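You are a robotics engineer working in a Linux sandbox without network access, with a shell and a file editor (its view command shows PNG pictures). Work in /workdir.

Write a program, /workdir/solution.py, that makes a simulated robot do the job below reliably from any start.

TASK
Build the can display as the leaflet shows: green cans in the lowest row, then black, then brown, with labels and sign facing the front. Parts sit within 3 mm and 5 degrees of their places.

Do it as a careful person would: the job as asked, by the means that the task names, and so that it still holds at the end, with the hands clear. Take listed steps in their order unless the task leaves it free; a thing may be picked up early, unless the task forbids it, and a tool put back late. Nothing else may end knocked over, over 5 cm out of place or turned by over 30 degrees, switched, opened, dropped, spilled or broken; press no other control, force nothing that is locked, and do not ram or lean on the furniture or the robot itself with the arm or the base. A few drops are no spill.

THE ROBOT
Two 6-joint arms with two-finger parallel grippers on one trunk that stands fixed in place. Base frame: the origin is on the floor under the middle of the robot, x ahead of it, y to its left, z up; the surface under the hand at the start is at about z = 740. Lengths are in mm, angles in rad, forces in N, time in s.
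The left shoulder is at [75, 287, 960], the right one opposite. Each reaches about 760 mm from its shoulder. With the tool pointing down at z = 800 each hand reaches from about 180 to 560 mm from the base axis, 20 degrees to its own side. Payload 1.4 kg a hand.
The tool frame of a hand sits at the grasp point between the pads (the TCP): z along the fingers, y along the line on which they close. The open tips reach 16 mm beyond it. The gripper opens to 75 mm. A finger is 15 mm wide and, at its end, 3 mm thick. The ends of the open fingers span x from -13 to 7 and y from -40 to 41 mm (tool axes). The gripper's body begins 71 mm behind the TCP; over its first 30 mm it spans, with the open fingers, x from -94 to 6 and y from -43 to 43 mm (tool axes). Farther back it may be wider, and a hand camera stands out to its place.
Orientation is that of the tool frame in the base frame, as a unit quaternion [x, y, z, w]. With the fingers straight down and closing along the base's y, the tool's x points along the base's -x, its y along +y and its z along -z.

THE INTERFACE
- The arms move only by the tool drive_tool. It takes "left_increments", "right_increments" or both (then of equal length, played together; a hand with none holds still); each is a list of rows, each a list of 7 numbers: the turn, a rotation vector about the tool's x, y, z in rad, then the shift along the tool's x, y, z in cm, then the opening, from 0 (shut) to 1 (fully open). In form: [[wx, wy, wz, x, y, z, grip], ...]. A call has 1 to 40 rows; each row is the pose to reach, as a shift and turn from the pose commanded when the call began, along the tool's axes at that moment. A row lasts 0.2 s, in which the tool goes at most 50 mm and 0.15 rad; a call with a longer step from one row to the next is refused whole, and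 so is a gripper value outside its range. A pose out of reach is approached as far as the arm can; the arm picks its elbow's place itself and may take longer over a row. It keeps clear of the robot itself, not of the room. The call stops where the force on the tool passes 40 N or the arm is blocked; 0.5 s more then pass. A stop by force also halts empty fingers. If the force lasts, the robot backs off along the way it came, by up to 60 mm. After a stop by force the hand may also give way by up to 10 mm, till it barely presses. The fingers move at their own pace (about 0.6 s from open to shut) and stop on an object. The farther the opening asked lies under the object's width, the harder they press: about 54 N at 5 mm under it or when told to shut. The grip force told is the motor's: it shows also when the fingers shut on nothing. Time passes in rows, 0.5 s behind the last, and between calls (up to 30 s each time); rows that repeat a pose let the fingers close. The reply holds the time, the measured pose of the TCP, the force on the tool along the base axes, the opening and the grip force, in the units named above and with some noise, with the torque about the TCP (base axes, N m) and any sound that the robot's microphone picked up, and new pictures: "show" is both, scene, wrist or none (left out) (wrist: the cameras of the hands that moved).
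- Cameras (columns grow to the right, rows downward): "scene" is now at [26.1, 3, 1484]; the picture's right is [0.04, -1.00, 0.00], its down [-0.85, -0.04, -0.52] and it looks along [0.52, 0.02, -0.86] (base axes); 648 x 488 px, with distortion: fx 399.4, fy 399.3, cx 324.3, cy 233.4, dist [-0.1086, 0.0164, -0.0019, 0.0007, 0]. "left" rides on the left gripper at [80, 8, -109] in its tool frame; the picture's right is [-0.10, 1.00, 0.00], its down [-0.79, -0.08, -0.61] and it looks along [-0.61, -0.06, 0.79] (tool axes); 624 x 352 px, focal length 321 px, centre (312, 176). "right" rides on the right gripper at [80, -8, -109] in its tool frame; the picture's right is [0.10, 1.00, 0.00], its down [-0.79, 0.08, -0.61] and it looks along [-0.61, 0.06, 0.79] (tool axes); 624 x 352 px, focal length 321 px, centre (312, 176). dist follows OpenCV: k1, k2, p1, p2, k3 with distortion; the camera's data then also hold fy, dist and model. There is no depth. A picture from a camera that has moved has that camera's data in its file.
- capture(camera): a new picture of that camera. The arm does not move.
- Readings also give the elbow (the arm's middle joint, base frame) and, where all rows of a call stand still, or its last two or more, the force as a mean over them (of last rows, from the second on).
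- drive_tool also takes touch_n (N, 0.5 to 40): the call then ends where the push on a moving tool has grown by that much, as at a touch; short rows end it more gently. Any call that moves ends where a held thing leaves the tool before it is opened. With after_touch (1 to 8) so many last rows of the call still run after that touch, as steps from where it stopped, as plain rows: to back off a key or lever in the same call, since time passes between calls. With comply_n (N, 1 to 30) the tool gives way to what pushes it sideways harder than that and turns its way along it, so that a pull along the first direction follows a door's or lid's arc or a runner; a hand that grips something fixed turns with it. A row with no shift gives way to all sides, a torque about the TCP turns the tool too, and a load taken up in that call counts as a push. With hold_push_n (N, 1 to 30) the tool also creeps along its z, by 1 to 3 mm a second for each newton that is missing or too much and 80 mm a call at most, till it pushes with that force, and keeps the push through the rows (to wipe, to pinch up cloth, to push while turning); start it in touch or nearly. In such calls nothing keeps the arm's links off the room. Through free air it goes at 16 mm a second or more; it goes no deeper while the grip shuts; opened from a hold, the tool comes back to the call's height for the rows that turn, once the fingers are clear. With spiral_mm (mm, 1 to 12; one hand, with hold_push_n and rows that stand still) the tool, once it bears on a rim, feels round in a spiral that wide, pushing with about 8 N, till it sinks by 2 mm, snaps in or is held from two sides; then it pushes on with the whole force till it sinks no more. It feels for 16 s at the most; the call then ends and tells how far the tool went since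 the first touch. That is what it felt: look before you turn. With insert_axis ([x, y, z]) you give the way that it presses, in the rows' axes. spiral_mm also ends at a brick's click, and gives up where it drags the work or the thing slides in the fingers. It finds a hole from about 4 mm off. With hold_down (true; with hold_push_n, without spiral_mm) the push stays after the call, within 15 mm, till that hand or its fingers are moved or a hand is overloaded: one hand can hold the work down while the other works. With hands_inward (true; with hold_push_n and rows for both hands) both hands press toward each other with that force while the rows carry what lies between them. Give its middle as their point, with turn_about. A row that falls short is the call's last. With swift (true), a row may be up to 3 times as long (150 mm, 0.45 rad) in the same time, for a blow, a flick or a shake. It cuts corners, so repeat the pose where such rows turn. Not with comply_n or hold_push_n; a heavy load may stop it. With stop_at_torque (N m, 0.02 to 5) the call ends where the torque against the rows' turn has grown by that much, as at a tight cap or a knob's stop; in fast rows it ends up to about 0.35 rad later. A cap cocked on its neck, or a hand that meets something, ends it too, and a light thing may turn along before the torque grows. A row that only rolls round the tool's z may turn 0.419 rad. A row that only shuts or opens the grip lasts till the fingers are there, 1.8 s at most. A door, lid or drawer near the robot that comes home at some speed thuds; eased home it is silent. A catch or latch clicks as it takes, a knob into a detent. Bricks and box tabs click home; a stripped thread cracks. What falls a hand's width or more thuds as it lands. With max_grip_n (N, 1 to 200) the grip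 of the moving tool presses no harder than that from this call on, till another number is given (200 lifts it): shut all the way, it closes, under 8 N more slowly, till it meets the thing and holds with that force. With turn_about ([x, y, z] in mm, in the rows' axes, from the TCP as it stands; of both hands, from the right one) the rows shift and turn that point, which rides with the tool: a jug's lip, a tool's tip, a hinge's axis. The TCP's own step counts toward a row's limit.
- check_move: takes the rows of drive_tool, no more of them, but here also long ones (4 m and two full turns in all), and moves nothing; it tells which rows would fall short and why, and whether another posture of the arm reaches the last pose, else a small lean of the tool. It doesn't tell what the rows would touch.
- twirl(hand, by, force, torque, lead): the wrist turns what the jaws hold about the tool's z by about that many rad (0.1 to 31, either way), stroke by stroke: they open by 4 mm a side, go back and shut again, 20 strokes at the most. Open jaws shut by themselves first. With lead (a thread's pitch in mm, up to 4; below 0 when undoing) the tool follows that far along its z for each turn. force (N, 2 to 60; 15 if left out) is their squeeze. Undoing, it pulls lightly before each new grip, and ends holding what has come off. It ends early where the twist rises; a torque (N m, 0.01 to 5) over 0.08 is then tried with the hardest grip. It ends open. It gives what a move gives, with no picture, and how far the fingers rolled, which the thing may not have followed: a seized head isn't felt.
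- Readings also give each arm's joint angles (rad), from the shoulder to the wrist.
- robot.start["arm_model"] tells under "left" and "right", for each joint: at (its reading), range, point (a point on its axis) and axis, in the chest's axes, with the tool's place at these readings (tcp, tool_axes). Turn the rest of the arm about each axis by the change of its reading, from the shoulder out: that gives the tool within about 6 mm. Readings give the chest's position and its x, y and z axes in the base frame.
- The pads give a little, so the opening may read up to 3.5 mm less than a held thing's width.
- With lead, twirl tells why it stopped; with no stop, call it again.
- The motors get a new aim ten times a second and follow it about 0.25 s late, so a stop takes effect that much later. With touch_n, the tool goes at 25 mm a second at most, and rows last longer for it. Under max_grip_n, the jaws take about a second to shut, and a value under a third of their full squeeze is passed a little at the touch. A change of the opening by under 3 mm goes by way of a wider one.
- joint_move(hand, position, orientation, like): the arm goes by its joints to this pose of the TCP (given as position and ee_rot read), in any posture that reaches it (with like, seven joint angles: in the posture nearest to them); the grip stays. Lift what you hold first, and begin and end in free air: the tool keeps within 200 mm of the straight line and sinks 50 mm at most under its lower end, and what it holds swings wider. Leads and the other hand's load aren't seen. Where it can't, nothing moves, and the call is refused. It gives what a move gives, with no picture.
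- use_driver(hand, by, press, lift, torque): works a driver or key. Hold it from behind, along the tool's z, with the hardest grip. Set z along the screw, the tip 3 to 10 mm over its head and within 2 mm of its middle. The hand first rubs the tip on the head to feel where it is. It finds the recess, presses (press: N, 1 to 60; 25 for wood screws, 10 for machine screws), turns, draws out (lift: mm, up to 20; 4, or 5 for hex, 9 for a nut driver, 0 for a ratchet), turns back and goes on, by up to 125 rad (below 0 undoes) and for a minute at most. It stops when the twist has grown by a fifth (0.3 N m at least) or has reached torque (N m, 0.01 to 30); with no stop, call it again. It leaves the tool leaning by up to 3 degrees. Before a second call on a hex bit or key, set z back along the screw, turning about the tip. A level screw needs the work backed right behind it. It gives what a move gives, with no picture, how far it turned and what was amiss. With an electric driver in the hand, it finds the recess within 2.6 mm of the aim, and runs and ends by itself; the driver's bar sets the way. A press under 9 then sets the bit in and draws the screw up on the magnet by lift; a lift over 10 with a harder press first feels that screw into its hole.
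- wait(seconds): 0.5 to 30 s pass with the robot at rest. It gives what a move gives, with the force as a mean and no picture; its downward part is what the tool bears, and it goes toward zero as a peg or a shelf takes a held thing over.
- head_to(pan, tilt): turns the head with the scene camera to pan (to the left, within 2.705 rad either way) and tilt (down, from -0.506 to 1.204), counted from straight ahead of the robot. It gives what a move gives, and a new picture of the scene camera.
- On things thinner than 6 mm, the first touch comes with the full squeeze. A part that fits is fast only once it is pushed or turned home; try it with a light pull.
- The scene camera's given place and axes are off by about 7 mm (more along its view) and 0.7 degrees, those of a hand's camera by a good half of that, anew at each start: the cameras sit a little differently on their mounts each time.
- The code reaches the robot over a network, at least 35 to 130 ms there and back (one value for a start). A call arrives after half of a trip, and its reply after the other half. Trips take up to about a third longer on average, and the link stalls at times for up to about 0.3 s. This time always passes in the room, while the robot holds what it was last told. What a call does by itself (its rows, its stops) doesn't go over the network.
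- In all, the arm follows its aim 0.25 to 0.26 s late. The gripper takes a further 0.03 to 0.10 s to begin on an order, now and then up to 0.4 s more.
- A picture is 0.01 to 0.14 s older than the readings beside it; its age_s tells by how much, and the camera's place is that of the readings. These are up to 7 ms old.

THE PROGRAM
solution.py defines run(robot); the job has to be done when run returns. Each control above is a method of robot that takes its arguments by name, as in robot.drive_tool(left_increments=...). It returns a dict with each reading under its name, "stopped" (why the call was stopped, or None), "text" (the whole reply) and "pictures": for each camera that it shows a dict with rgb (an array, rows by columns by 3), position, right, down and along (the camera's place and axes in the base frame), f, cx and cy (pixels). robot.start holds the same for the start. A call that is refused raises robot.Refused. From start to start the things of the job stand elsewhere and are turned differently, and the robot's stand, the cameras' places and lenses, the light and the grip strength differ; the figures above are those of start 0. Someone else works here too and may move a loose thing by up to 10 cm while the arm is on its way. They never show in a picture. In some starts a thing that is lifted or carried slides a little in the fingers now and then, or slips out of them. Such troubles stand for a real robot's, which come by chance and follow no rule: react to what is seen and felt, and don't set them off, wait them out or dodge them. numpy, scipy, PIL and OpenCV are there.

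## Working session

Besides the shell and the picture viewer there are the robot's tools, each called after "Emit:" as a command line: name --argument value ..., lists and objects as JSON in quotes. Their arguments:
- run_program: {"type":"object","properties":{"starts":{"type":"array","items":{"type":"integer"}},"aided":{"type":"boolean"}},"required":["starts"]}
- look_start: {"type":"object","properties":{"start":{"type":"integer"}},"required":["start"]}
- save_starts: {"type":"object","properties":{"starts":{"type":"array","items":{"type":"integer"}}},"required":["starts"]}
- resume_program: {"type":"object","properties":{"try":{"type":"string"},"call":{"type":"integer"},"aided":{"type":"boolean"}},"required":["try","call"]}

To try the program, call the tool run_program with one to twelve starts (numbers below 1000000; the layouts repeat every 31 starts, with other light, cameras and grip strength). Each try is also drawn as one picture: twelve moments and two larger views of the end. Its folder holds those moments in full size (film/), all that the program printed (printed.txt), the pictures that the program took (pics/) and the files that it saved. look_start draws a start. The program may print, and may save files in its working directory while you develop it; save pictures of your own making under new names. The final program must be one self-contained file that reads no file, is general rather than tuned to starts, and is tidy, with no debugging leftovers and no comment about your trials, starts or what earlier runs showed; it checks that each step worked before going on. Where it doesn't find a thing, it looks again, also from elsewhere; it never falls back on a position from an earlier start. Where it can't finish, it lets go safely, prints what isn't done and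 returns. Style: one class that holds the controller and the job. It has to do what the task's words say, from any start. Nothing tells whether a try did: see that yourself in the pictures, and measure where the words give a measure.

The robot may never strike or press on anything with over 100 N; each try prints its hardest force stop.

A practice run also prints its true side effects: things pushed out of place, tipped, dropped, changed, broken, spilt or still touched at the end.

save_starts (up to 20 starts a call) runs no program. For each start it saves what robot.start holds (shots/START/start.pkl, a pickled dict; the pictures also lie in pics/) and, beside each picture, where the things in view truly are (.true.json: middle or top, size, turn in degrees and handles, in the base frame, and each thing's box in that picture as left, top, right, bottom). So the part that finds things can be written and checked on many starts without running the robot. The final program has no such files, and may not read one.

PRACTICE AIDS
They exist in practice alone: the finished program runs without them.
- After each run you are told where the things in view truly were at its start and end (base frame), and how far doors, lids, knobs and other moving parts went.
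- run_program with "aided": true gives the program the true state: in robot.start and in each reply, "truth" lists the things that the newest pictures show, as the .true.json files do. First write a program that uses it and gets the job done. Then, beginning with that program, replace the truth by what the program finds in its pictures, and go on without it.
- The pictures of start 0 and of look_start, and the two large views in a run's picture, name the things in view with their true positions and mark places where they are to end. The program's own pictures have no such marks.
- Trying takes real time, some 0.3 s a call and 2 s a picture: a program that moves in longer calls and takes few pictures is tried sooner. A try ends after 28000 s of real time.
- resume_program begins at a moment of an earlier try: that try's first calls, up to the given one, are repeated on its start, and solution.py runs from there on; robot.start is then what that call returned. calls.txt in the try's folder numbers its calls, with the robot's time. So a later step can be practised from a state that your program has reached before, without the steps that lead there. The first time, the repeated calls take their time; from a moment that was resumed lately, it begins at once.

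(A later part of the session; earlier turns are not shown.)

View /workdir/dev/m0.png

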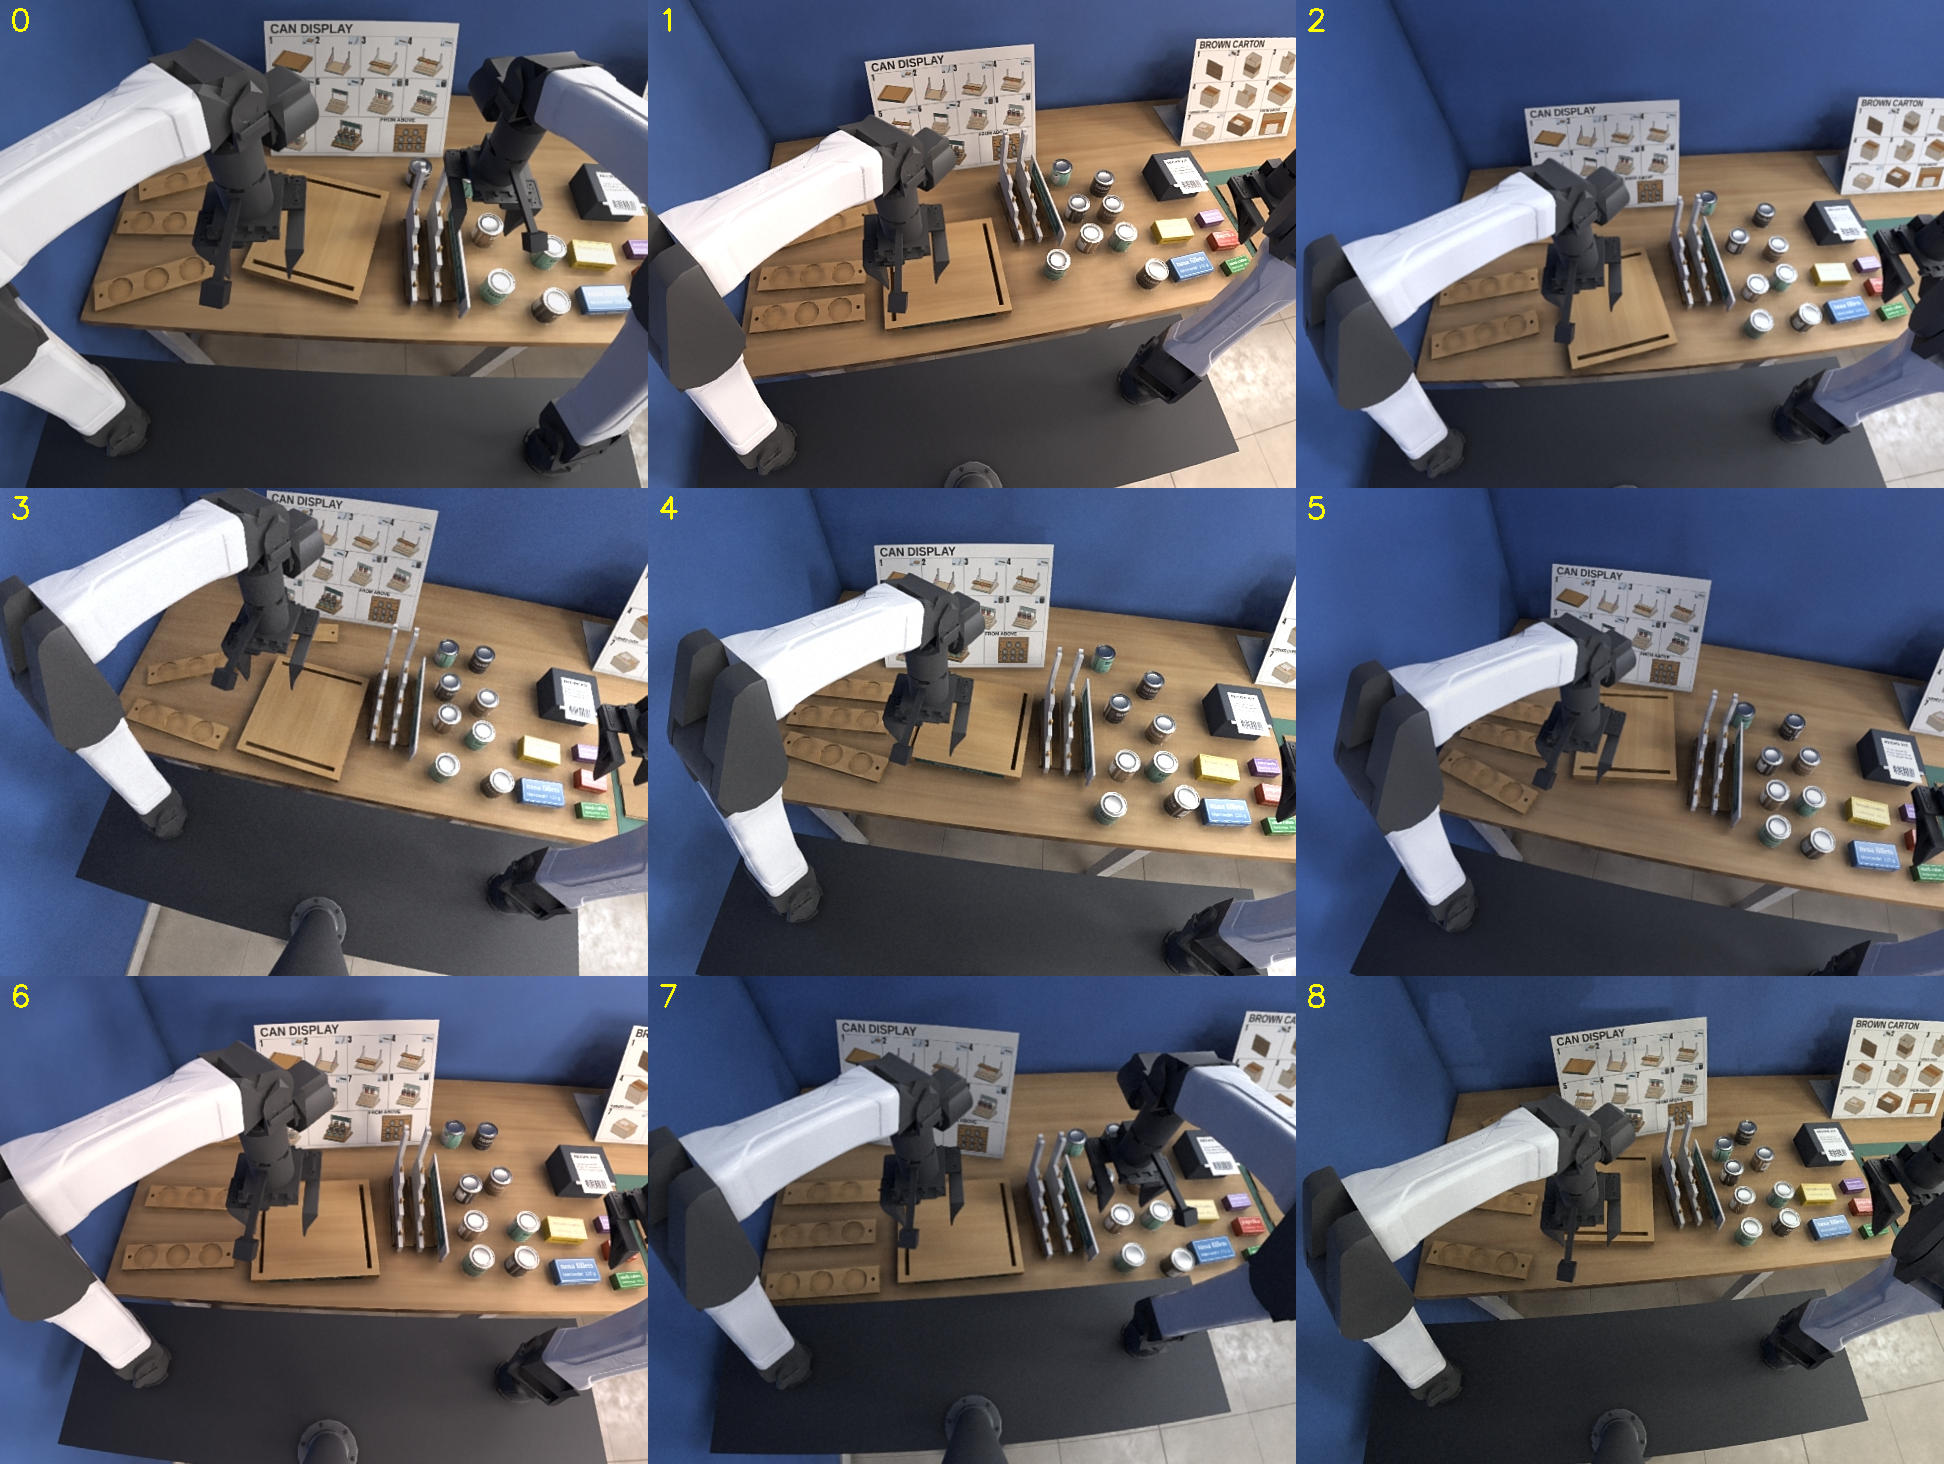

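View /workdir/dev/m1.png

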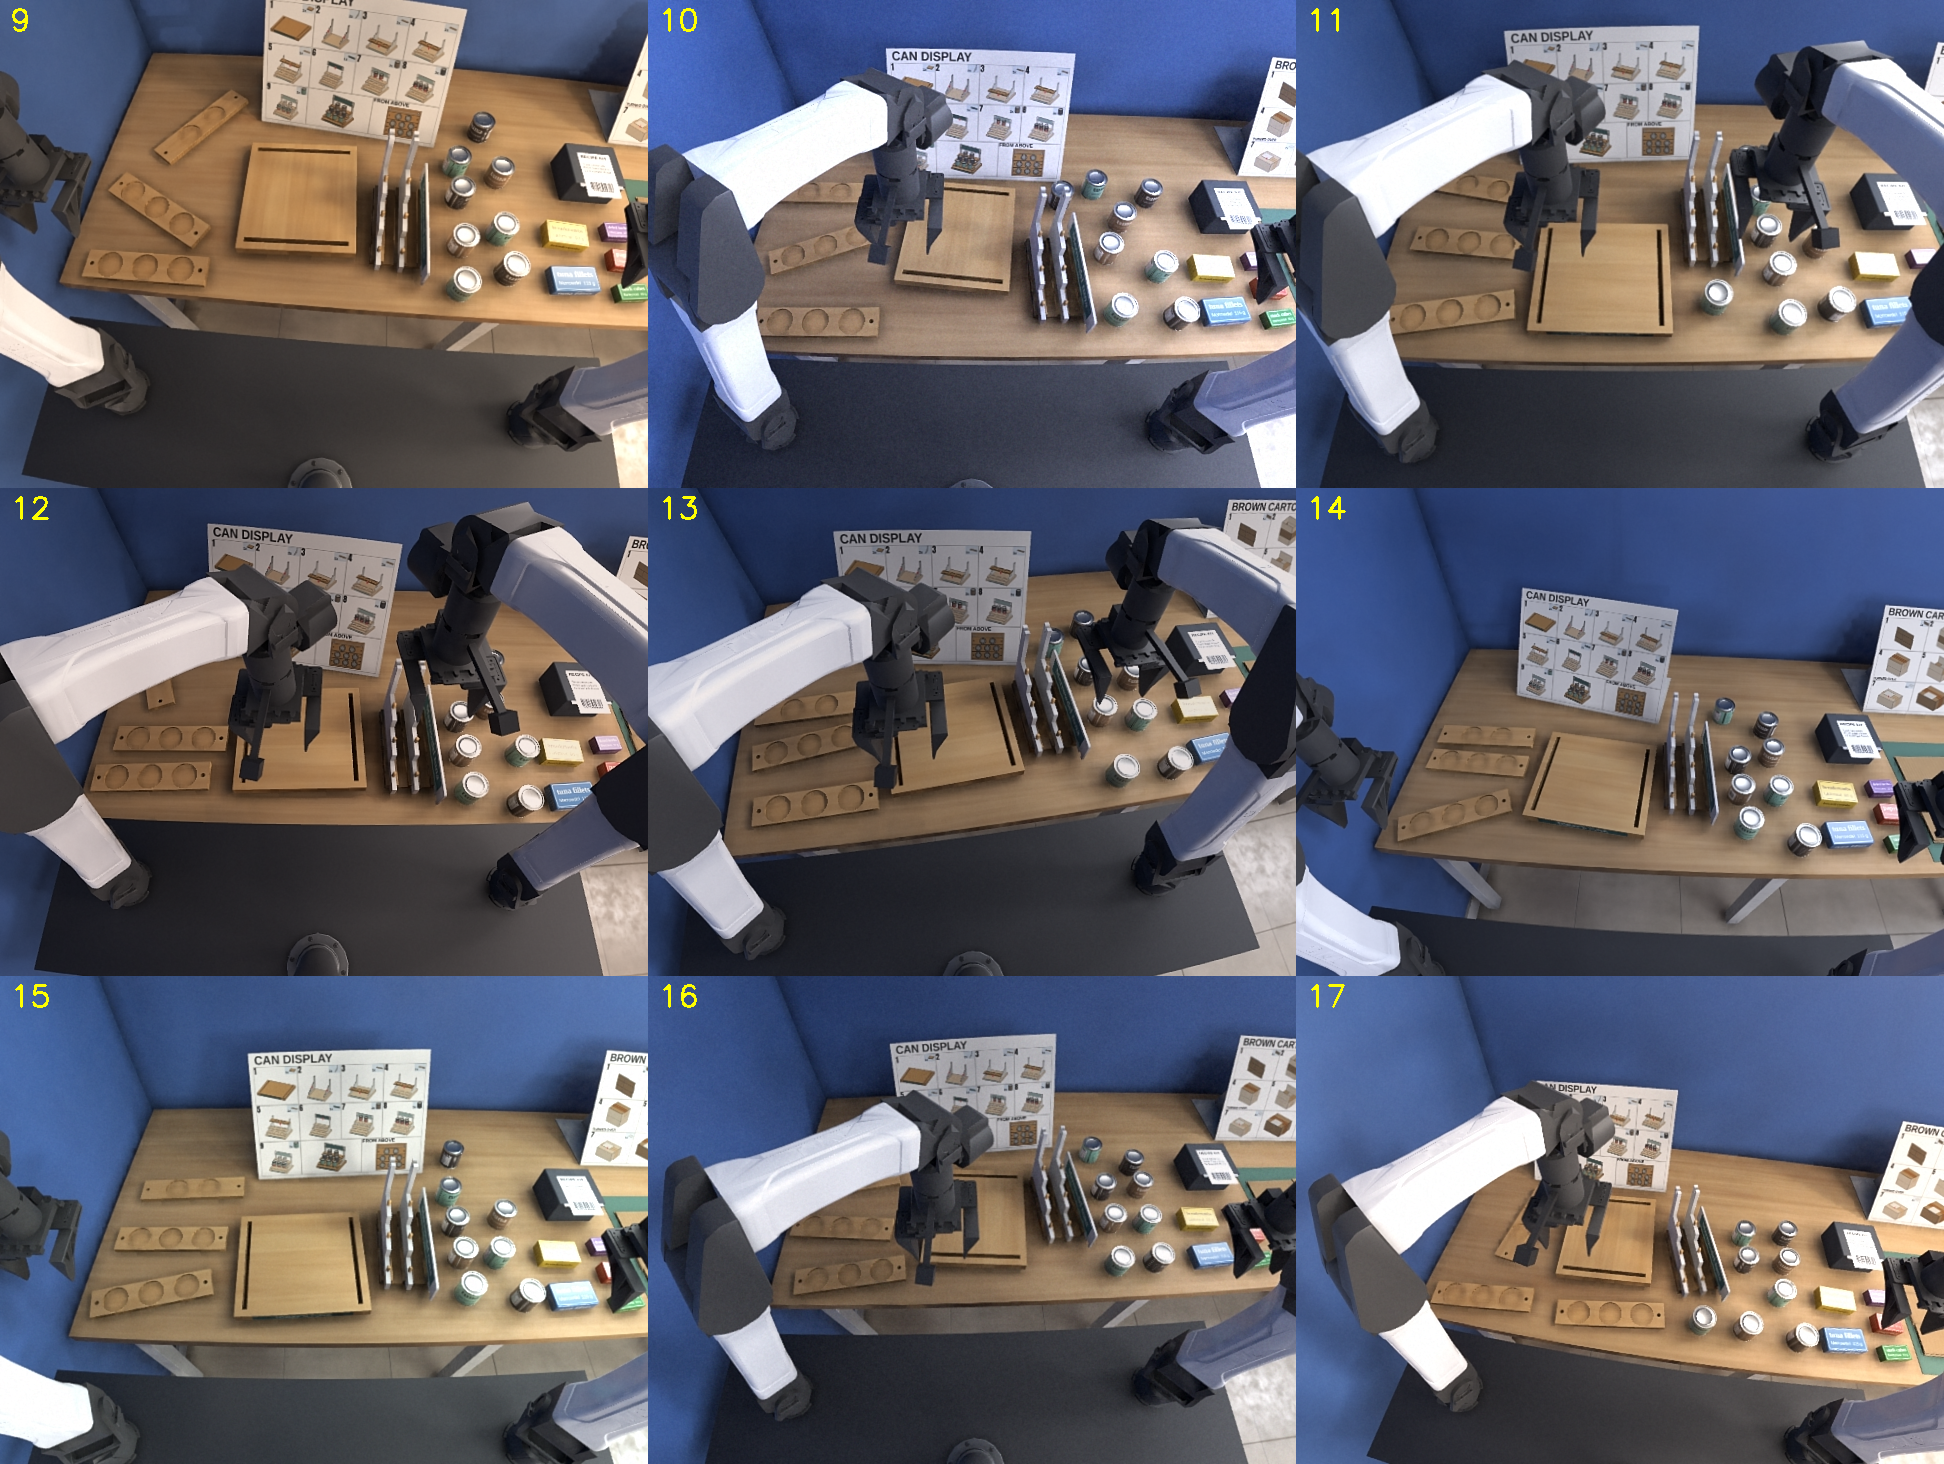

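```bash
cd /workdir; cat > dev/kin.py <<'E'
import numpy as np
from scipy.spatial.transform import Rotation as Rot
def rv(v): return Rot.from_rotvec(v).as_matrix()
def Rz(a): return rv([0,0,a])
def Ry(a): return rv([0,a,0])
def Rx(a): return rv([a,0,0])
DOWN=np.diag([-1.,1,-1])
class Arm:
    def __init__(s,start,hand):
        m=start['arm_model'][hand]; idx=[0,1,3,4,5,6]
        c=np.array(start['chest position'])
        s.q0=np.array(m['at'])[idx]; s.rng=np.array(m['range'])[idx]
        s.pt=np.array(m['point'])[idx]+c; s.ax=np.array(m['axis'])[idx]; s.ax/=np.linalg.norm(s.ax,axis=1)[:,None]
        s.p0=np.array(m['tcp'])+c; s.R0=Rot.from_matrix(np.array(m['tool_axes']).T).as_matrix()
    def fk(s,q,full=False):
        R=np.eye(3); t=np.zeros(3); P=[];A=[]
        for i in range(6):
            P.append(R@s.pt[i]+t); A.append(R@s.ax[i])
            r=rv(s.ax[i]*(q[i]-s.q0[i])); t=R@(s.pt[i]-r@s.pt[i])+t; R=R@r
        if full: return R@s.p0+t,R@s.R0,np.array(P),np.array(A)
        return R@s.p0+t,R@s.R0
    def ik(s,p,R,q=None,n=60):
        q=(s.q0 if q is None else q).copy()
        for _ in range(n):
            p1,R1,P,A=s.fk(q,True)
            e=np.r_[p-p1,200*Rot.from_matrix(R@R1.T).as_rotvec()]
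            if np.abs(e).max()<.05: break
            J=np.vstack([np.cross(A,p1-P).T,200*A.T])
            d=np.linalg.solve(J.T@J+20*np.eye(6),J.T@e); d*=min(1,.4/np.abs(d).max())
            q=np.clip(q+d,s.rng[:,0],s.rng[:,1])
        return q,np.abs(e).max()
E
cat > solution.py <<'E'
import numpy as np, cv2, pickle
from scipy.spatial.transform import Rotation as Rot
def rv(v): return Rot.from_rotvec(v).as_matrix()
def Rz(a): return rv([0,0,np.radians(a)])
def Ry(a): return rv([0,np.radians(a),0])
def Rx(a): return rv([np.radians(a),0,0])
DOWN=np.diag([-1.,1,-1])
def run(robot):
    log=[]
    def jm(h,p,R):
        try:
            r=robot.joint_move(hand=h,position=list(map(float,p)),orientation=Rot.from_matrix(R).as_quat().tolist())
            print(r['text']); 
        except robot.Refused as e:
            print('refused',e); return
        r=robot.capture(camera=h); log.append(r)
    jm('left',[300,400,1000],DOWN)
    log.append(robot.capture(camera='scene'))
    print(log[-1]['text'])
    jm('left',[560,170,960],Rz(-10)@Ry(-35)@DOWN)
    jm('left',[620,130,900],Rz(-10)@Ry(-35)@DOWN)
    jm('left',[620,10,900],Rz(-10)@Ry(-35)@DOWN)
    jm('left',[620,130,830],Rz(-10)@Ry(-35)@DOWN)
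    jm('left',[620,10,830],Rz(-10)@Ry(-35)@DOWN)
    jm('left',[420,40,900],Rz(-90)@DOWN)
    jm('left',[420,0,850],Rz(-90)@Ry(-20)@DOWN)
    jm('left',[280,40,850],Rz(0)@DOWN)
    jm('left',[300,400,1000],DOWN)
    pickle.dump(log,open('log.pkl','wb'))
E
```

```text
(no output)
```

Emit:
run_program --starts '[15]' --aided true

```text
start 15: the program ran to its end; ended at 9 s after 19 calls; force stops 0; side effects: none; picture: runs/004_start15/film.png
truly, at the start (base frame, mm): display base middle [426.0, 42.0, 752.0], turned -87.0 degrees; stepped side middle [470.0, -140.0, 835.0], turned -2.0 degrees; stepped side middle [468.0, -185.0, 835.0], turned -2.0 degrees; three-well shelf middle [352.0, 355.0, 746.0], turned -77.0 degrees; slim sweet corn tuna can middle [355.0, -305.0, 768.0], turned -125.0 degrees; slim sweet corn tuna can middle [438.0, -387.0, 768.0], turned -65.0 degrees; slim sweet corn tuna can middle [610.0, -307.0, 768.0], turned -75.0 degrees; three-well shelf middle [487.0, 343.0, 746.0], turned -89.0 degrees; slim hot pepper tuna can middle [337.0, -422.0, 768.0], turned -45.0 degrees; slim hot pepper tuna can middle [521.0, -305.0, 768.0], turned -45.0 degrees; slim hot pepper tuna can middle [736.0, -340.0, 768.0], turned -8.0 degrees; two-well shelf middle [634.0, 321.0, 746.0], turned -87.0 degrees; slim sweet pepper tuna can middle [438.0, -305.0, 768.0], turned -45.0 degrees; slim sweet pepper tuna can middle [542.0, -423.0, 768.0], turned -144.0 degrees; header sign middle [467.0, -230.0, 778.0], turned 178.0 degrees; tuna fillet tin middle [340.0, -530.0, 753.0], turned -87.0 degrees
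truly, at the end (base frame, mm): display base middle [426.0, 42.0, 752.0], turned -87.0 degrees; stepped side middle [470.0, -140.0, 835.0], turned -2.0 degrees; stepped side middle [468.0, -185.0, 835.0], turned -2.0 degrees; three-well shelf middle [352.0, 355.0, 746.0], turned -77.0 degrees; slim sweet corn tuna can middle [355.0, -305.0, 768.0], turned -125.0 degrees; slim sweet corn tuna can middle [438.0, -387.0, 768.0], turned -65.0 degrees; slim sweet corn tuna can middle [610.0, -307.0, 768.0], turned -75.0 degrees; three-well shelf middle [487.0, 343.0, 746.0], turned -89.0 degrees; slim hot pepper tuna can middle [337.0, -422.0, 768.0], turned -45.0 degrees; slim hot pepper tuna can middle [521.0, -305.0, 768.0], turned -45.0 degrees; slim hot pepper tuna can middle [736.0, -340.0, 768.0], turned -8.0 degrees; two-well shelf middle [634.0, 321.0, 746.0], turned -87.0 degrees; slim sweet pepper tuna can middle [438.0, -305.0, 768.0], turned -45.0 degrees; slim sweet pepper tuna can middle [542.0, -423.0, 768.0], turned -144.0 degrees; header sign middle [467.0, -230.0, 778.0], turned 178.0 degrees; tuna fillet tin middle [340.0, -530.0, 753.0], turned -87.0 degrees
gripper_force: 0.2
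right_joint angles: [-0.731, 0.087, 0.0, 1.798, 1.272, 1.574, -0.721]
right_elbow: [91.9, -329.1, 1223.0]
chest position: [-0.1, -0.0, 959.9]
chest axes: [[1.0, 0.0, 0.0001], [0.0, 1.0, 0.0], [-0.0001, 0.0, 1.0]]
head pan, tilt: [-0.002, 0.944]
t: 6.3
left_position: [408.4, 12.9, 833.2]
left_ee_rot: [0.692, 0.71, -0.111, 0.074]
left_contact_force: [7.3, -5.3, -1.0]
left_moment: [0.1, 0.06, 0.06]
left_grip_width: 75.0
left_gripper_force: 0.0
left_joint angles: [0.675, 0.784, 0.0, 1.302, 0.927, 1.335, -0.855]
left_elbow: [220.9, 171.0, 1147.1]
right_position: [232.4, -494.3, 964.8]
right_ee_rot: [0.004, 1.0, 0.004, -0.006]
right_contact_force: [0.0, 0.1, 0.2]
right_moment: [0.01, -0.02, 0.03]
right_grip_width: 75.0
right_gripper_force: 0.1
right_joint angles: [-0.731, 0.087, 0.0, 1.798, 1.272, 1.574, -0.721]
right_elbow: [91.9, -329.1, 1223.0]
chest position: [-0.0, -0.0, 959.9]
chest axes: [[1.0, 0.0, 0.0], [0.0, 1.0, 0.0], [0.0, 0.0, 1.0]]
head pan, tilt: [-0.002, 0.944]
t: 7.7
left_position: [282.3, 39.4, 844.3]
left_ee_rot: [0.04, 0.999, -0.006, -0.008]
left_contact_force: [4.4, -4.3, -1.2]
left_moment: [-0.06, 0.0, -0.05]
left_grip_width: 75.0
left_gripper_force: 0.1
left_joint angles: [0.773, 0.504, 0.0, 1.747, 0.895, 1.552, 0.693]
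left_elbow: [165.2, 197.0, 1191.0]
right_position: [232.4, -494.3, 964.8]
right_ee_rot: [0.004, 1.0, 0.004, -0.006]
right_contact_force: [1.2, -0.2, 0.3]
right_moment: [-0.07, 0.01, 0.01]
right_grip_width: 75.0
right_gripper_force: 0.1
right_joint angles: [-0.731, 0.087, 0.0, 1.798, 1.272, 1.574, -0.721]
right_elbow: [91.9, -329.1, 1223.0]
chest position: [-0.0, -0.0, 959.9]
chest axes: [[1.0, 0.0, 0.0], [0.0, 1.0, 0.0], [0.0, 0.0, 1.0]]
head pan, tilt: [-0.002, 0.944]
t: 9.3
left_position: [303.9, 398.9, 992.0]
left_ee_rot: [-0.025, 1.0, 0.004, 0.0]
left_contact_force: [-1.4, 0.0, -2.2]
left_moment: [-0.01, -0.07, 0.05]
left_grip_width: 75.0
left_gripper_force: 0.1
left_joint angles: [-0.335, 0.124, 0.0, 1.646, 1.37, 1.578, -0.284]
left_elbow: [110.0, 316.9, 1222.0]
right_position: [232.5, -494.2, 964.8]
right_ee_rot: [0.004, 1.0, 0.004, -0.006]
right_contact_force: [-0.2, -0.1, -0.5]
right_moment: [-0.01, 0.02, 0.03]
right_grip_width: 75.0
right_gripper_force: 0.1
right_joint angles: [-0.731, 0.087, 0.0, 1.798, 1.272, 1.574, -0.721]
right_elbow: [91.9, -329.1, 1223.0]
chest position: [-0.0, 0.1, 959.9]
chest axes: [[1.0, 0.0001, 0.0], [-0.0001, 1.0, 0.0], [0.0, 0.0, 1.0]]
head pan, tilt: [-0.002, 0.944]
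```

```bash
cd /workdir; ls -R runs/004_start15 | head -60; cat runs/004_start15/calls.txt; head -30 runs/004_start15/printed.txt; grep -n "refused\|left_position\|left_ee_rot" runs/004_start15/printed.txt
```

```text
runs/004_start15:
calls.txt
film
film.png
log.pkl
pics
printed.txt
solution.py

runs/004_start15/film:
00_0s.png
01_0s.png
02_1s.png
03_1s.png
04_1s.png
05_1s.png
06_6s.png
07_6s.png
08_6s.png
09_6s.png
10_9s.png
11_9s.png

runs/004_start15/pics:
000_left.json
000_left.png
000_right.json
000_right.png
000_scene.json
000_scene.png
002_left.json
002_left.png
003_scene.json
003_scene.png
005_left.json
005_left.png
007_left.json
007_left.png
010_left.json
010_left.png
013_left.json
013_left.png
016_left.json
016_left.png
018_left.json
018_left.png
020_left.json
020_left.png
1 0.9 s joint_move
2 0.9 s capture
3 0.9 s capture
4 2.1 s joint_move
5 2.1 s capture
6 3.1 s joint_move
7 3.2 s capture
8 4.1 s joint_move
9 4.2 s capture
10 5.3 s joint_move
11 5.3 s capture
12 6.3 s joint_move
13 6.4 s capture
14 7.7 s joint_move
15 7.8 s capture
16 9.3 s joint_move
17 9.3 s capture
t: 0.9
left_position: [304.2, 404.1, 995.4]
left_ee_rot: [0.01, 1.0, 0.007, 0.008]
left_contact_force: [-1.9, 0.6, -2.9]
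left_moment: [0.08, -0.03, -0.05]
left_grip_width: 75.0
left_gripper_force: 0.1
left_joint angles: [-0.34, 0.112, 0.0, 1.644, 1.367, 1.578, -0.36]
left_elbow: [107.0, 316.9, 1222.0]
right_position: [232.4, -494.3, 964.8]
right_ee_rot: [0.004, 1.0, 0.004, -0.006]
right_contact_force: [0.0, -0.2, -0.2]
right_moment: [0.0, -0.01, -0.02]
right_grip_width: 75.0
right_gripper_force: 0.0
right_joint angles: [-0.731, 0.087, 0.0, 1.798, 1.272, 1.574, -0.721]
right_elbow: [91.9, -329.1, 1223.0]
chest position: [-0.0, -0.0, 959.9]
chest axes: [[1.0, 0.0, 0.0], [0.0, 1.0, 0.0], [0.0, 0.0, 1.0]]
head pan, tilt: [-0.002, 0.944]
taken
t: 2.1
left_position: [540.0, 163.9, 952.7]
left_ee_rot: [0.116, 0.956, -0.03, 0.268]
left_contact_force: [-7.4, 0.4, -2.4]
left_moment: [0.04, 0.06, -0.08]
left_grip_width: 75.0
left_gripper_force: 0.1
left_joint angles: [0.281, 0.557, 0.0, 1.267, 0.771, 1.597, 0.031]
left_elbow: [213.0, 256.1, 1184.0]
2:left_position: [304.2, 404.1, 995.4]
3:left_ee_rot: [0.01, 1.0, 0.007, 0.008]
23:left_position: [540.0, 163.9, 952.7]
24:left_ee_rot: [0.116, 0.956, -0.03, 0.268]
43:left_position: [608.9, 134.2, 896.8]
44:left_ee_rot: [0.092, 0.956, -0.025, 0.279]
62:refused it found no way there; nothing moved
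64:left_position: [609.2, 133.7, 830.0]
65:left_ee_rot: [0.09, 0.957, -0.023, 0.276]
83:refused it found no way there; nothing moved
85:left_position: [418.6, 22.3, 884.7]
86:left_ee_rot: [0.687, 0.726, 0.002, 0.019]
105:left_position: [408.4, 12.9, 833.2]
106:left_ee_rot: [0.692, 0.71, -0.111, 0.074]
125:left_position: [282.3, 39.4, 844.3]
126:left_ee_rot: [0.04, 0.999, -0.006, -0.008]
145:left_position: [303.9, 398.9, 992.0]
146:left_ee_rot: [-0.025, 1.0, 0.004, 0.0]
```

View /workdir/runs/004_start15/film.png

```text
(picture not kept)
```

```bash
cd /workdir; cat > dev/show.py <<'E'
import sys,cv2,numpy as np
# usage: show.py out cols scale rot files...
out,cols,sc,rot=sys.argv[1],int(sys.argv[2]),float(sys.argv[3]),int(sys.argv[4])
ims=[]
for f in sys.argv[5:]:
    im=cv2.imread(f)
    if rot and im.shape[0]==352: im=im[::-1,::-1].copy()
    im=cv2.resize(im,None,fx=sc,fy=sc,interpolation=cv2.INTER_CUBIC if sc>1 else cv2.INTER_AREA)
    cv2.putText(im,f.split('/')[-1][:-4],(5,18),0,.6,(0,255,255),2)
    ims.append(im)
H=max(i.shape[0] for i in ims);W=max(i.shape[1] for i in ims)
ims=[cv2.copyMakeBorder(i,0,H-i.shape[0],0,W-i.shape[1],0) for i in ims]
while len(ims)%cols: ims.append(ims[0]*0)
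cv2.imwrite(out,np.vstack([np.hstack(ims[i:i+cols]) for i in range(0,len(ims),cols)]))
E
P=runs/004_start15/pics; python3 dev/show.py dev/a.png 2 1.5 1 $P/005_left.png $P/007_left.png $P/010_left.png $P/013_left.png $P/016_left.png $P/018_left.png
```

```text
(no output)
```

View /workdir/dev/a.png

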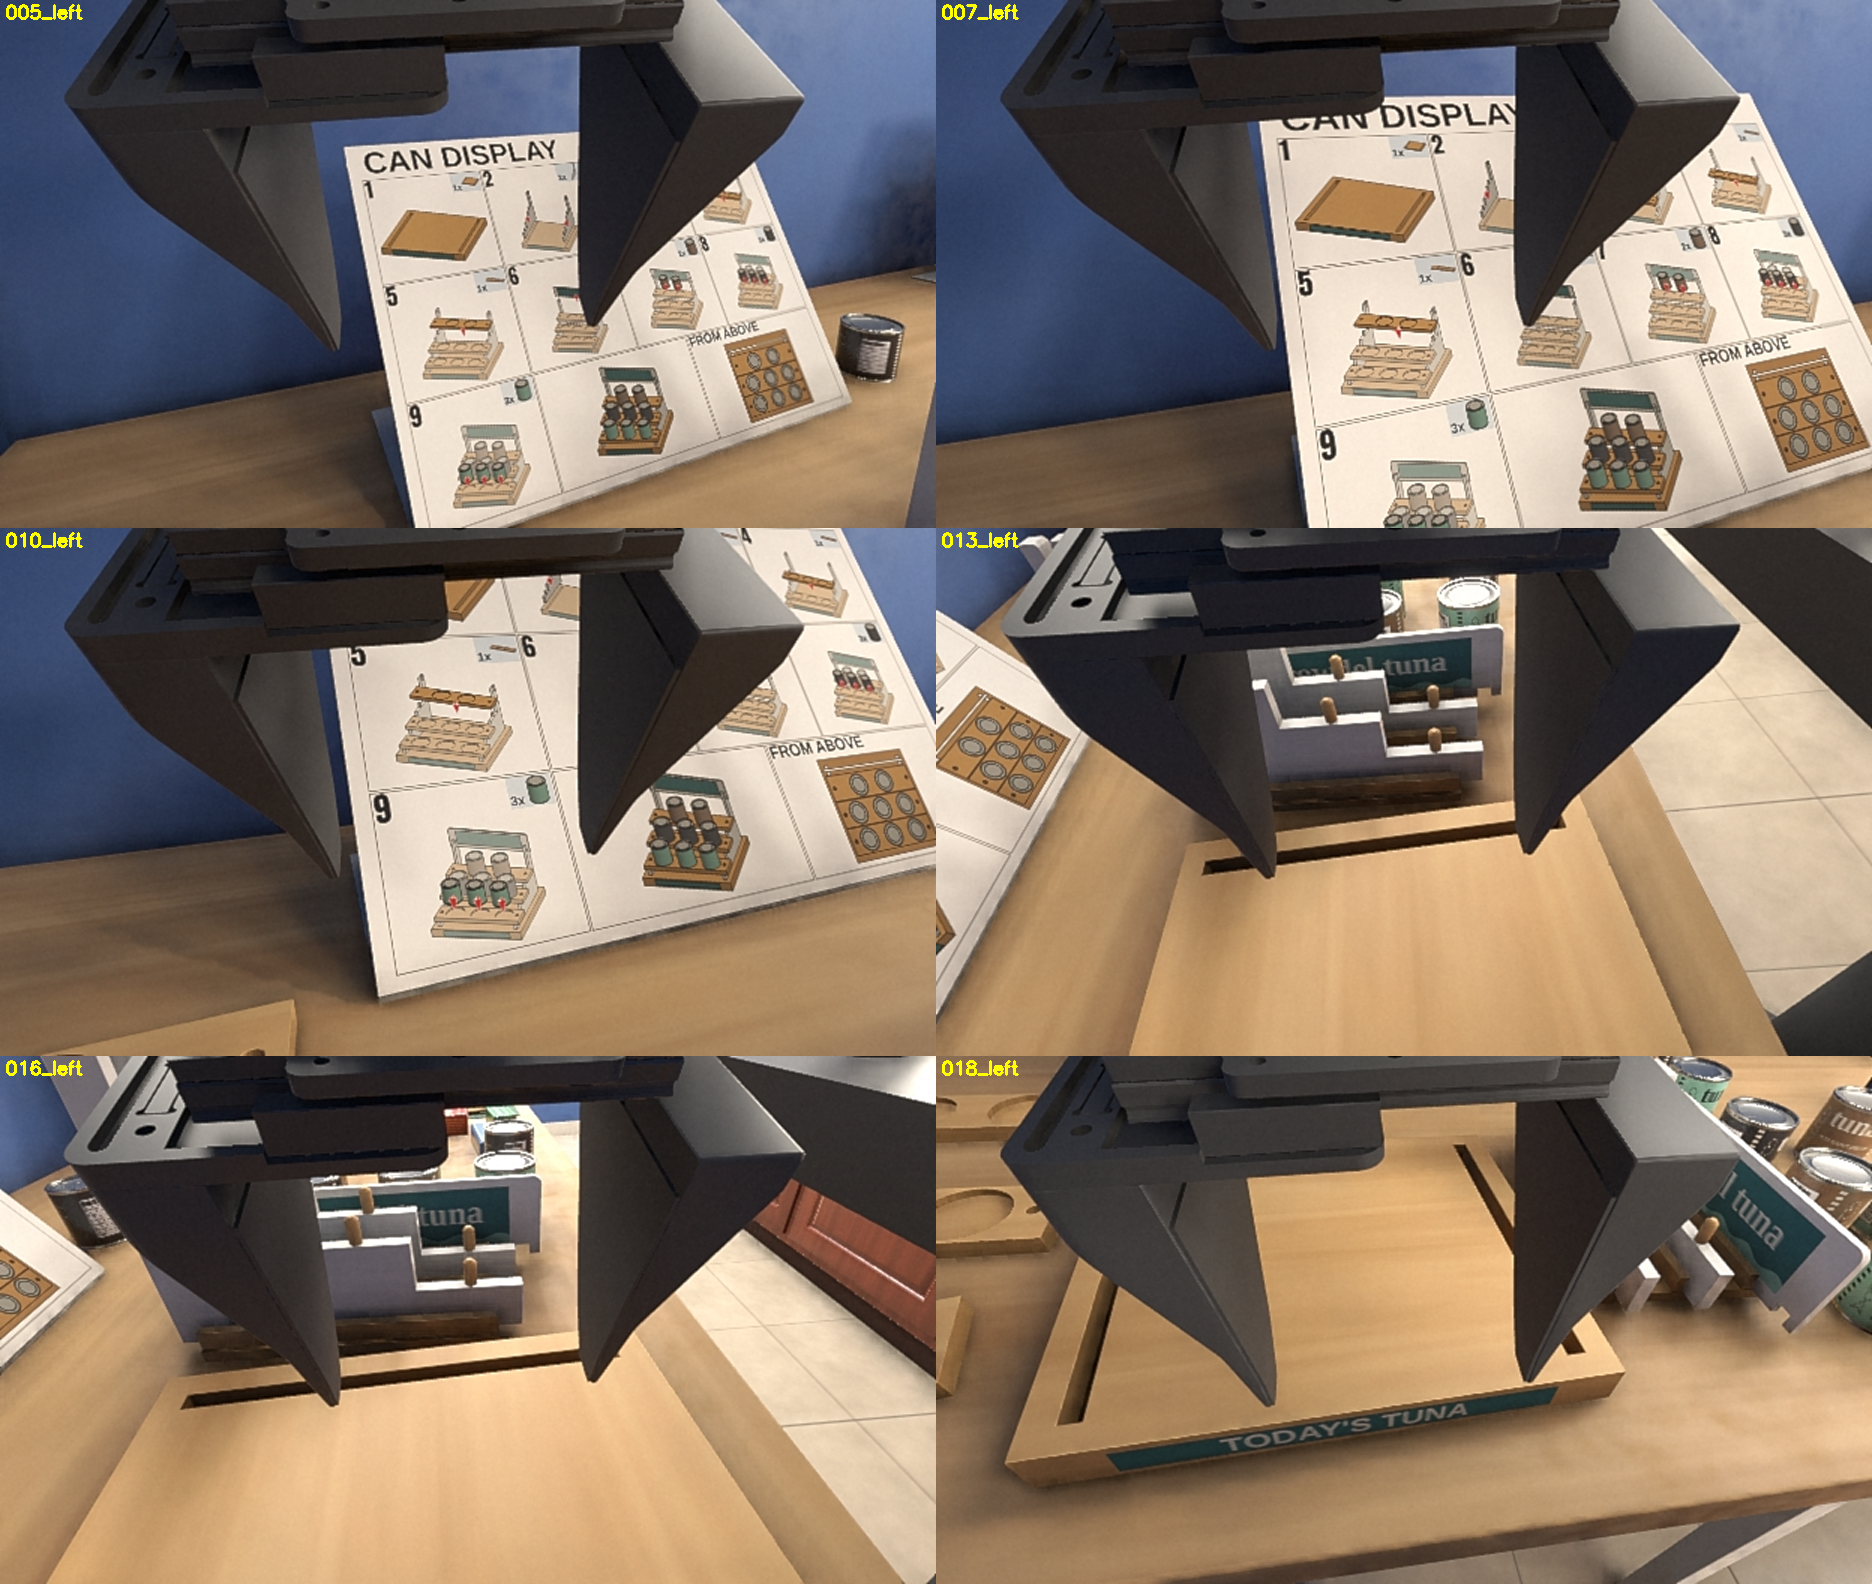

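```bash
cd /workdir; cat > dev/lib0.py <<'E'
import cv2, pickle, time
def qread(r,h): return np.array(r[h+'_joint angles'])[[0,1,3,4,5,6]]
def pread(r,h): return np.array(r[h+'_position']),Rot.from_quat(r[h+'_ee_rot']).as_matrix()
class Dev:
    def __init__(s,robot):
        s.r=robot; s.arm={h:Arm(robot.start,h) for h in ('left','right')}
        s.cmd={h:pread(robot.start,h) for h in s.arm}; s.grip={h:1. for h in s.arm}; s.log=[]; s.last=robot.start
        s.log.append(dict(kind='start',r=robot.start))
    def rec(s,kind,h,r,**k):
        s.last=r; s.log.append(dict(kind=kind,h=h,r=r,cmd=dict(s.cmd),**k))
        if r.get('stopped'): print('STOP',r['stopped'])
    def jm(s,h,p,R):
        try: r=s.r.joint_move(hand=h,position=list(map(float,p)),orientation=Rot.from_matrix(R).as_quat().tolist())
        except s.r.Refused as e: print('refused',p,e); return False
        s.cmd[h]=(np.array(p,float),R); s.rec('jm',h,r); return True
    def path(s,h,poses,grip=None,**kw):
        p0,R0=s.cmd[h]
        if grip is not None: s.grip[h]=grip
        rows=[list(Rot.from_matrix(R0.T@R).as_rotvec())+list(R0.T@(p-p0)/10)+[s.grip[h]] for p,R in poses]
        r=s.r.drive_tool(**{h+'_increments':[[float(x) for x in row] for row in rows]},**kw)
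        s.cmd[h]=poses[-1]; s.rec('drive',h,r); return r
    def lin(s,h,p,R,grip=None,step=30,hold=0,**kw):
        p0,R0=s.cmd[h]; p=np.array(p,float); w=Rot.from_matrix(R0.T@R).as_rotvec()
        n=int(max(1,np.ceil(np.linalg.norm(p-p0)/step),np.ceil(np.linalg.norm(w)/.12)))
        return s.path(h,[(p0+(p-p0)*t,R0@rv(w*t)) for t in list(np.arange(1,n+1)/n)+[1]*hold],grip,**kw)
    def cap(s,c):
        r=s.r.capture(camera=c); s.rec('cap',c,r); return r
    def save(s): pickle.dump(s.log,open('log.pkl','wb'))
D=np.radians
E
cat > dev/t1.py <<'E'
def run(robot):
    d=Dev(robot); h='left'; A=d.arm[h]
    p,R=np.array([400,120,950.]),DOWN
    d.jm(h,p,R); q0,_=A.ik(p,R,qread(d.last,h))
    seq=[0,.005,.01,.02,.03,.04,.06,.08,.1,.105,.11,.112,.114,.1,.08,.06,.04,.02,0,-.02,-.04,-.06,-.065,-.07,-.04,-.02,0]
    for j in range(6):
        for v in seq:
            q=q0.copy(); q[j]+=v
            d.lin(h,*A.fk(q)); d.log[-1]['q']=q; d.log[-1]['j']=j
        r=robot.wait(seconds=3); d.rec('wait',h,r,q=q,j=j)
    d.save()
E
cat dev/kin.py dev/lib0.py dev/t1.py > solution.py
```

```text
(no output)
```

Emit:
run_program --starts '[15,9]' --aided true

```text
start 15: the program ran to its end; ended at 146 s after 169 calls; force stops 0; side effects: none; picture: runs/005_start15/film.png
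truly, at the start (base frame, mm): display base middle [426.0, 42.0, 752.0], turned -87.0 degrees; stepped side middle [470.0, -140.0, 835.0], turned -2.0 degrees; stepped side middle [468.0, -185.0, 835.0], turned -2.0 degrees; three-well shelf middle [352.0, 355.0, 746.0], turned -77.0 degrees; slim sweet corn tuna can middle [355.0, -305.0, 768.0], turned -125.0 degrees; slim sweet corn tuna can middle [438.0, -387.0, 768.0], turned -65.0 degrees; slim sweet corn tuna can middle [610.0, -307.0, 768.0], turned -75.0 degrees; three-well shelf middle [487.0, 343.0, 746.0], turned -89.0 degrees; slim hot pepper tuna can middle [337.0, -422.0, 768.0], turned -45.0 degrees; slim hot pepper tuna can middle [521.0, -305.0, 768.0], turned -45.0 degrees; slim hot pepper tuna can middle [736.0, -340.0, 768.0], turned -8.0 degrees; two-well shelf middle [634.0, 321.0, 746.0], turned -87.0 degrees; slim sweet pepper tuna can middle [438.0, -305.0, 768.0], turned -45.0 degrees; slim sweet pepper tuna can middle [542.0, -423.0, 768.0], turned -144.0 degrees; header sign middle [467.0, -230.0, 778.0], turned 178.0 degrees; tuna fillet tin middle [340.0, -530.0, 753.0], turned -87.0 degrees
truly, at the end (base frame, mm): display base middle [426.0, 42.0, 752.0], turned -87.0 degrees; stepped side middle [470.0, -140.0, 835.0], turned -2.0 degrees; stepped side middle [468.0, -185.0, 835.0], turned -2.0 degrees; three-well shelf middle [352.0, 355.0, 746.0], turned -77.0 degrees; slim sweet corn tuna can middle [355.0, -305.0, 768.0], turned -125.0 degrees; slim sweet corn tuna can middle [438.0, -387.0, 768.0], turned -65.0 degrees; slim sweet corn tuna can middle [610.0, -307.0, 768.0], turned -75.0 degrees; three-well shelf middle [487.0, 343.0, 746.0], turned -89.0 degrees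; slim hot pepper tuna can middle [337.0, -422.0, 768.0], turned -45.0 degrees; slim hot pepper tuna can middle [521.0, -305.0, 768.0], turned -45.0 degrees; slim hot pepper tuna can middle [736.0, -340.0, 768.0], turned -8.0 degrees; two-well shelf middle [634.0, 321.0, 746.0], turned -87.0 degrees; slim sweet pepper tuna can middle [438.0, -305.0, 768.0], turned -45.0 degrees; slim sweet pepper tuna can middle [542.0, -423.0, 768.0], turned -144.0 degrees; header sign middle [467.0, -230.0, 778.0], turned 178.0 degrees; tuna fillet tin middle [340.0, -530.0, 753.0], turned -87.0 degrees

start 9: the program ran to its end; ended at 160 s after 169 calls; force stops 0; side effects: none; picture: runs/005_start9/film.png
truly, at the start (base frame, mm): display base middle [493.0, 87.0, 752.0], turned 2.0 degrees; stepped side middle [441.0, -83.0, 835.0], turned -1.0 degrees; stepped side middle [440.0, -128.0, 835.0], turned -1.0 degrees; three-well shelf middle [441.0, 396.0, 746.0], turned -119.0 degrees; slim sweet corn tuna can middle [310.0, -246.0, 768.0], turned -126.0 degrees; slim sweet corn tuna can middle [438.0, -337.0, 768.0], turned -65.0 degrees; slim sweet corn tuna can middle [604.0, -255.0, 768.0], turned -45.0 degrees; three-well shelf middle [302.0, 383.0, 746.0], turned 91.0 degrees; slim hot pepper tuna can middle [350.0, -346.0, 768.0], turned -103.0 degrees; slim hot pepper tuna can middle [521.0, -255.0, 768.0], turned -45.0 degrees; slim hot pepper tuna can middle [715.0, -323.0, 768.0], turned -151.0 degrees; two-well shelf middle [683.0, 350.0, 746.0], turned -35.0 degrees; slim sweet pepper tuna can middle [405.0, -251.0, 768.0], turned -24.0 degrees; slim sweet pepper tuna can middle [583.0, -350.0, 768.0], turned -126.0 degrees;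 header sign middle [439.0, -173.0, 778.0], turned 179.0 degrees; tuna fillet tin middle [340.0, -480.0, 753.0], turned -87.0 degrees
truly, at the end (base frame, mm): display base middle [493.0, 87.0, 752.0], turned 2.0 degrees; stepped side middle [441.0, -83.0, 835.0], turned -1.0 degrees; stepped side middle [440.0, -128.0, 835.0], turned -1.0 degrees; three-well shelf middle [441.0, 396.0, 746.0], turned -119.0 degrees; slim sweet corn tuna can middle [310.0, -246.0, 768.0], turned -126.0 degrees; slim sweet corn tuna can middle [438.0, -337.0, 768.0], turned -65.0 degrees; slim sweet corn tuna can middle [604.0, -255.0, 768.0], turned -45.0 degrees; three-well shelf middle [302.0, 383.0, 746.0], turned 91.0 degrees; slim hot pepper tuna can middle [350.0, -346.0, 768.0], turned -103.0 degrees; slim hot pepper tuna can middle [521.0, -255.0, 768.0], turned -45.0 degrees; slim hot pepper tuna can middle [715.0, -323.0, 768.0], turned -151.0 degrees; two-well shelf middle [683.0, 350.0, 746.0], turned -35.0 degrees; slim sweet pepper tuna can middle [405.0, -251.0, 768.0], turned -24.0 degrees; slim sweet pepper tuna can middle [583.0, -350.0, 768.0], turned -126.0 degrees; header sign middle [439.0, -173.0, 778.0], turned 179.0 degrees; tuna fillet tin middle [340.0, -480.0, 753.0], turned -87.0 degrees
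```

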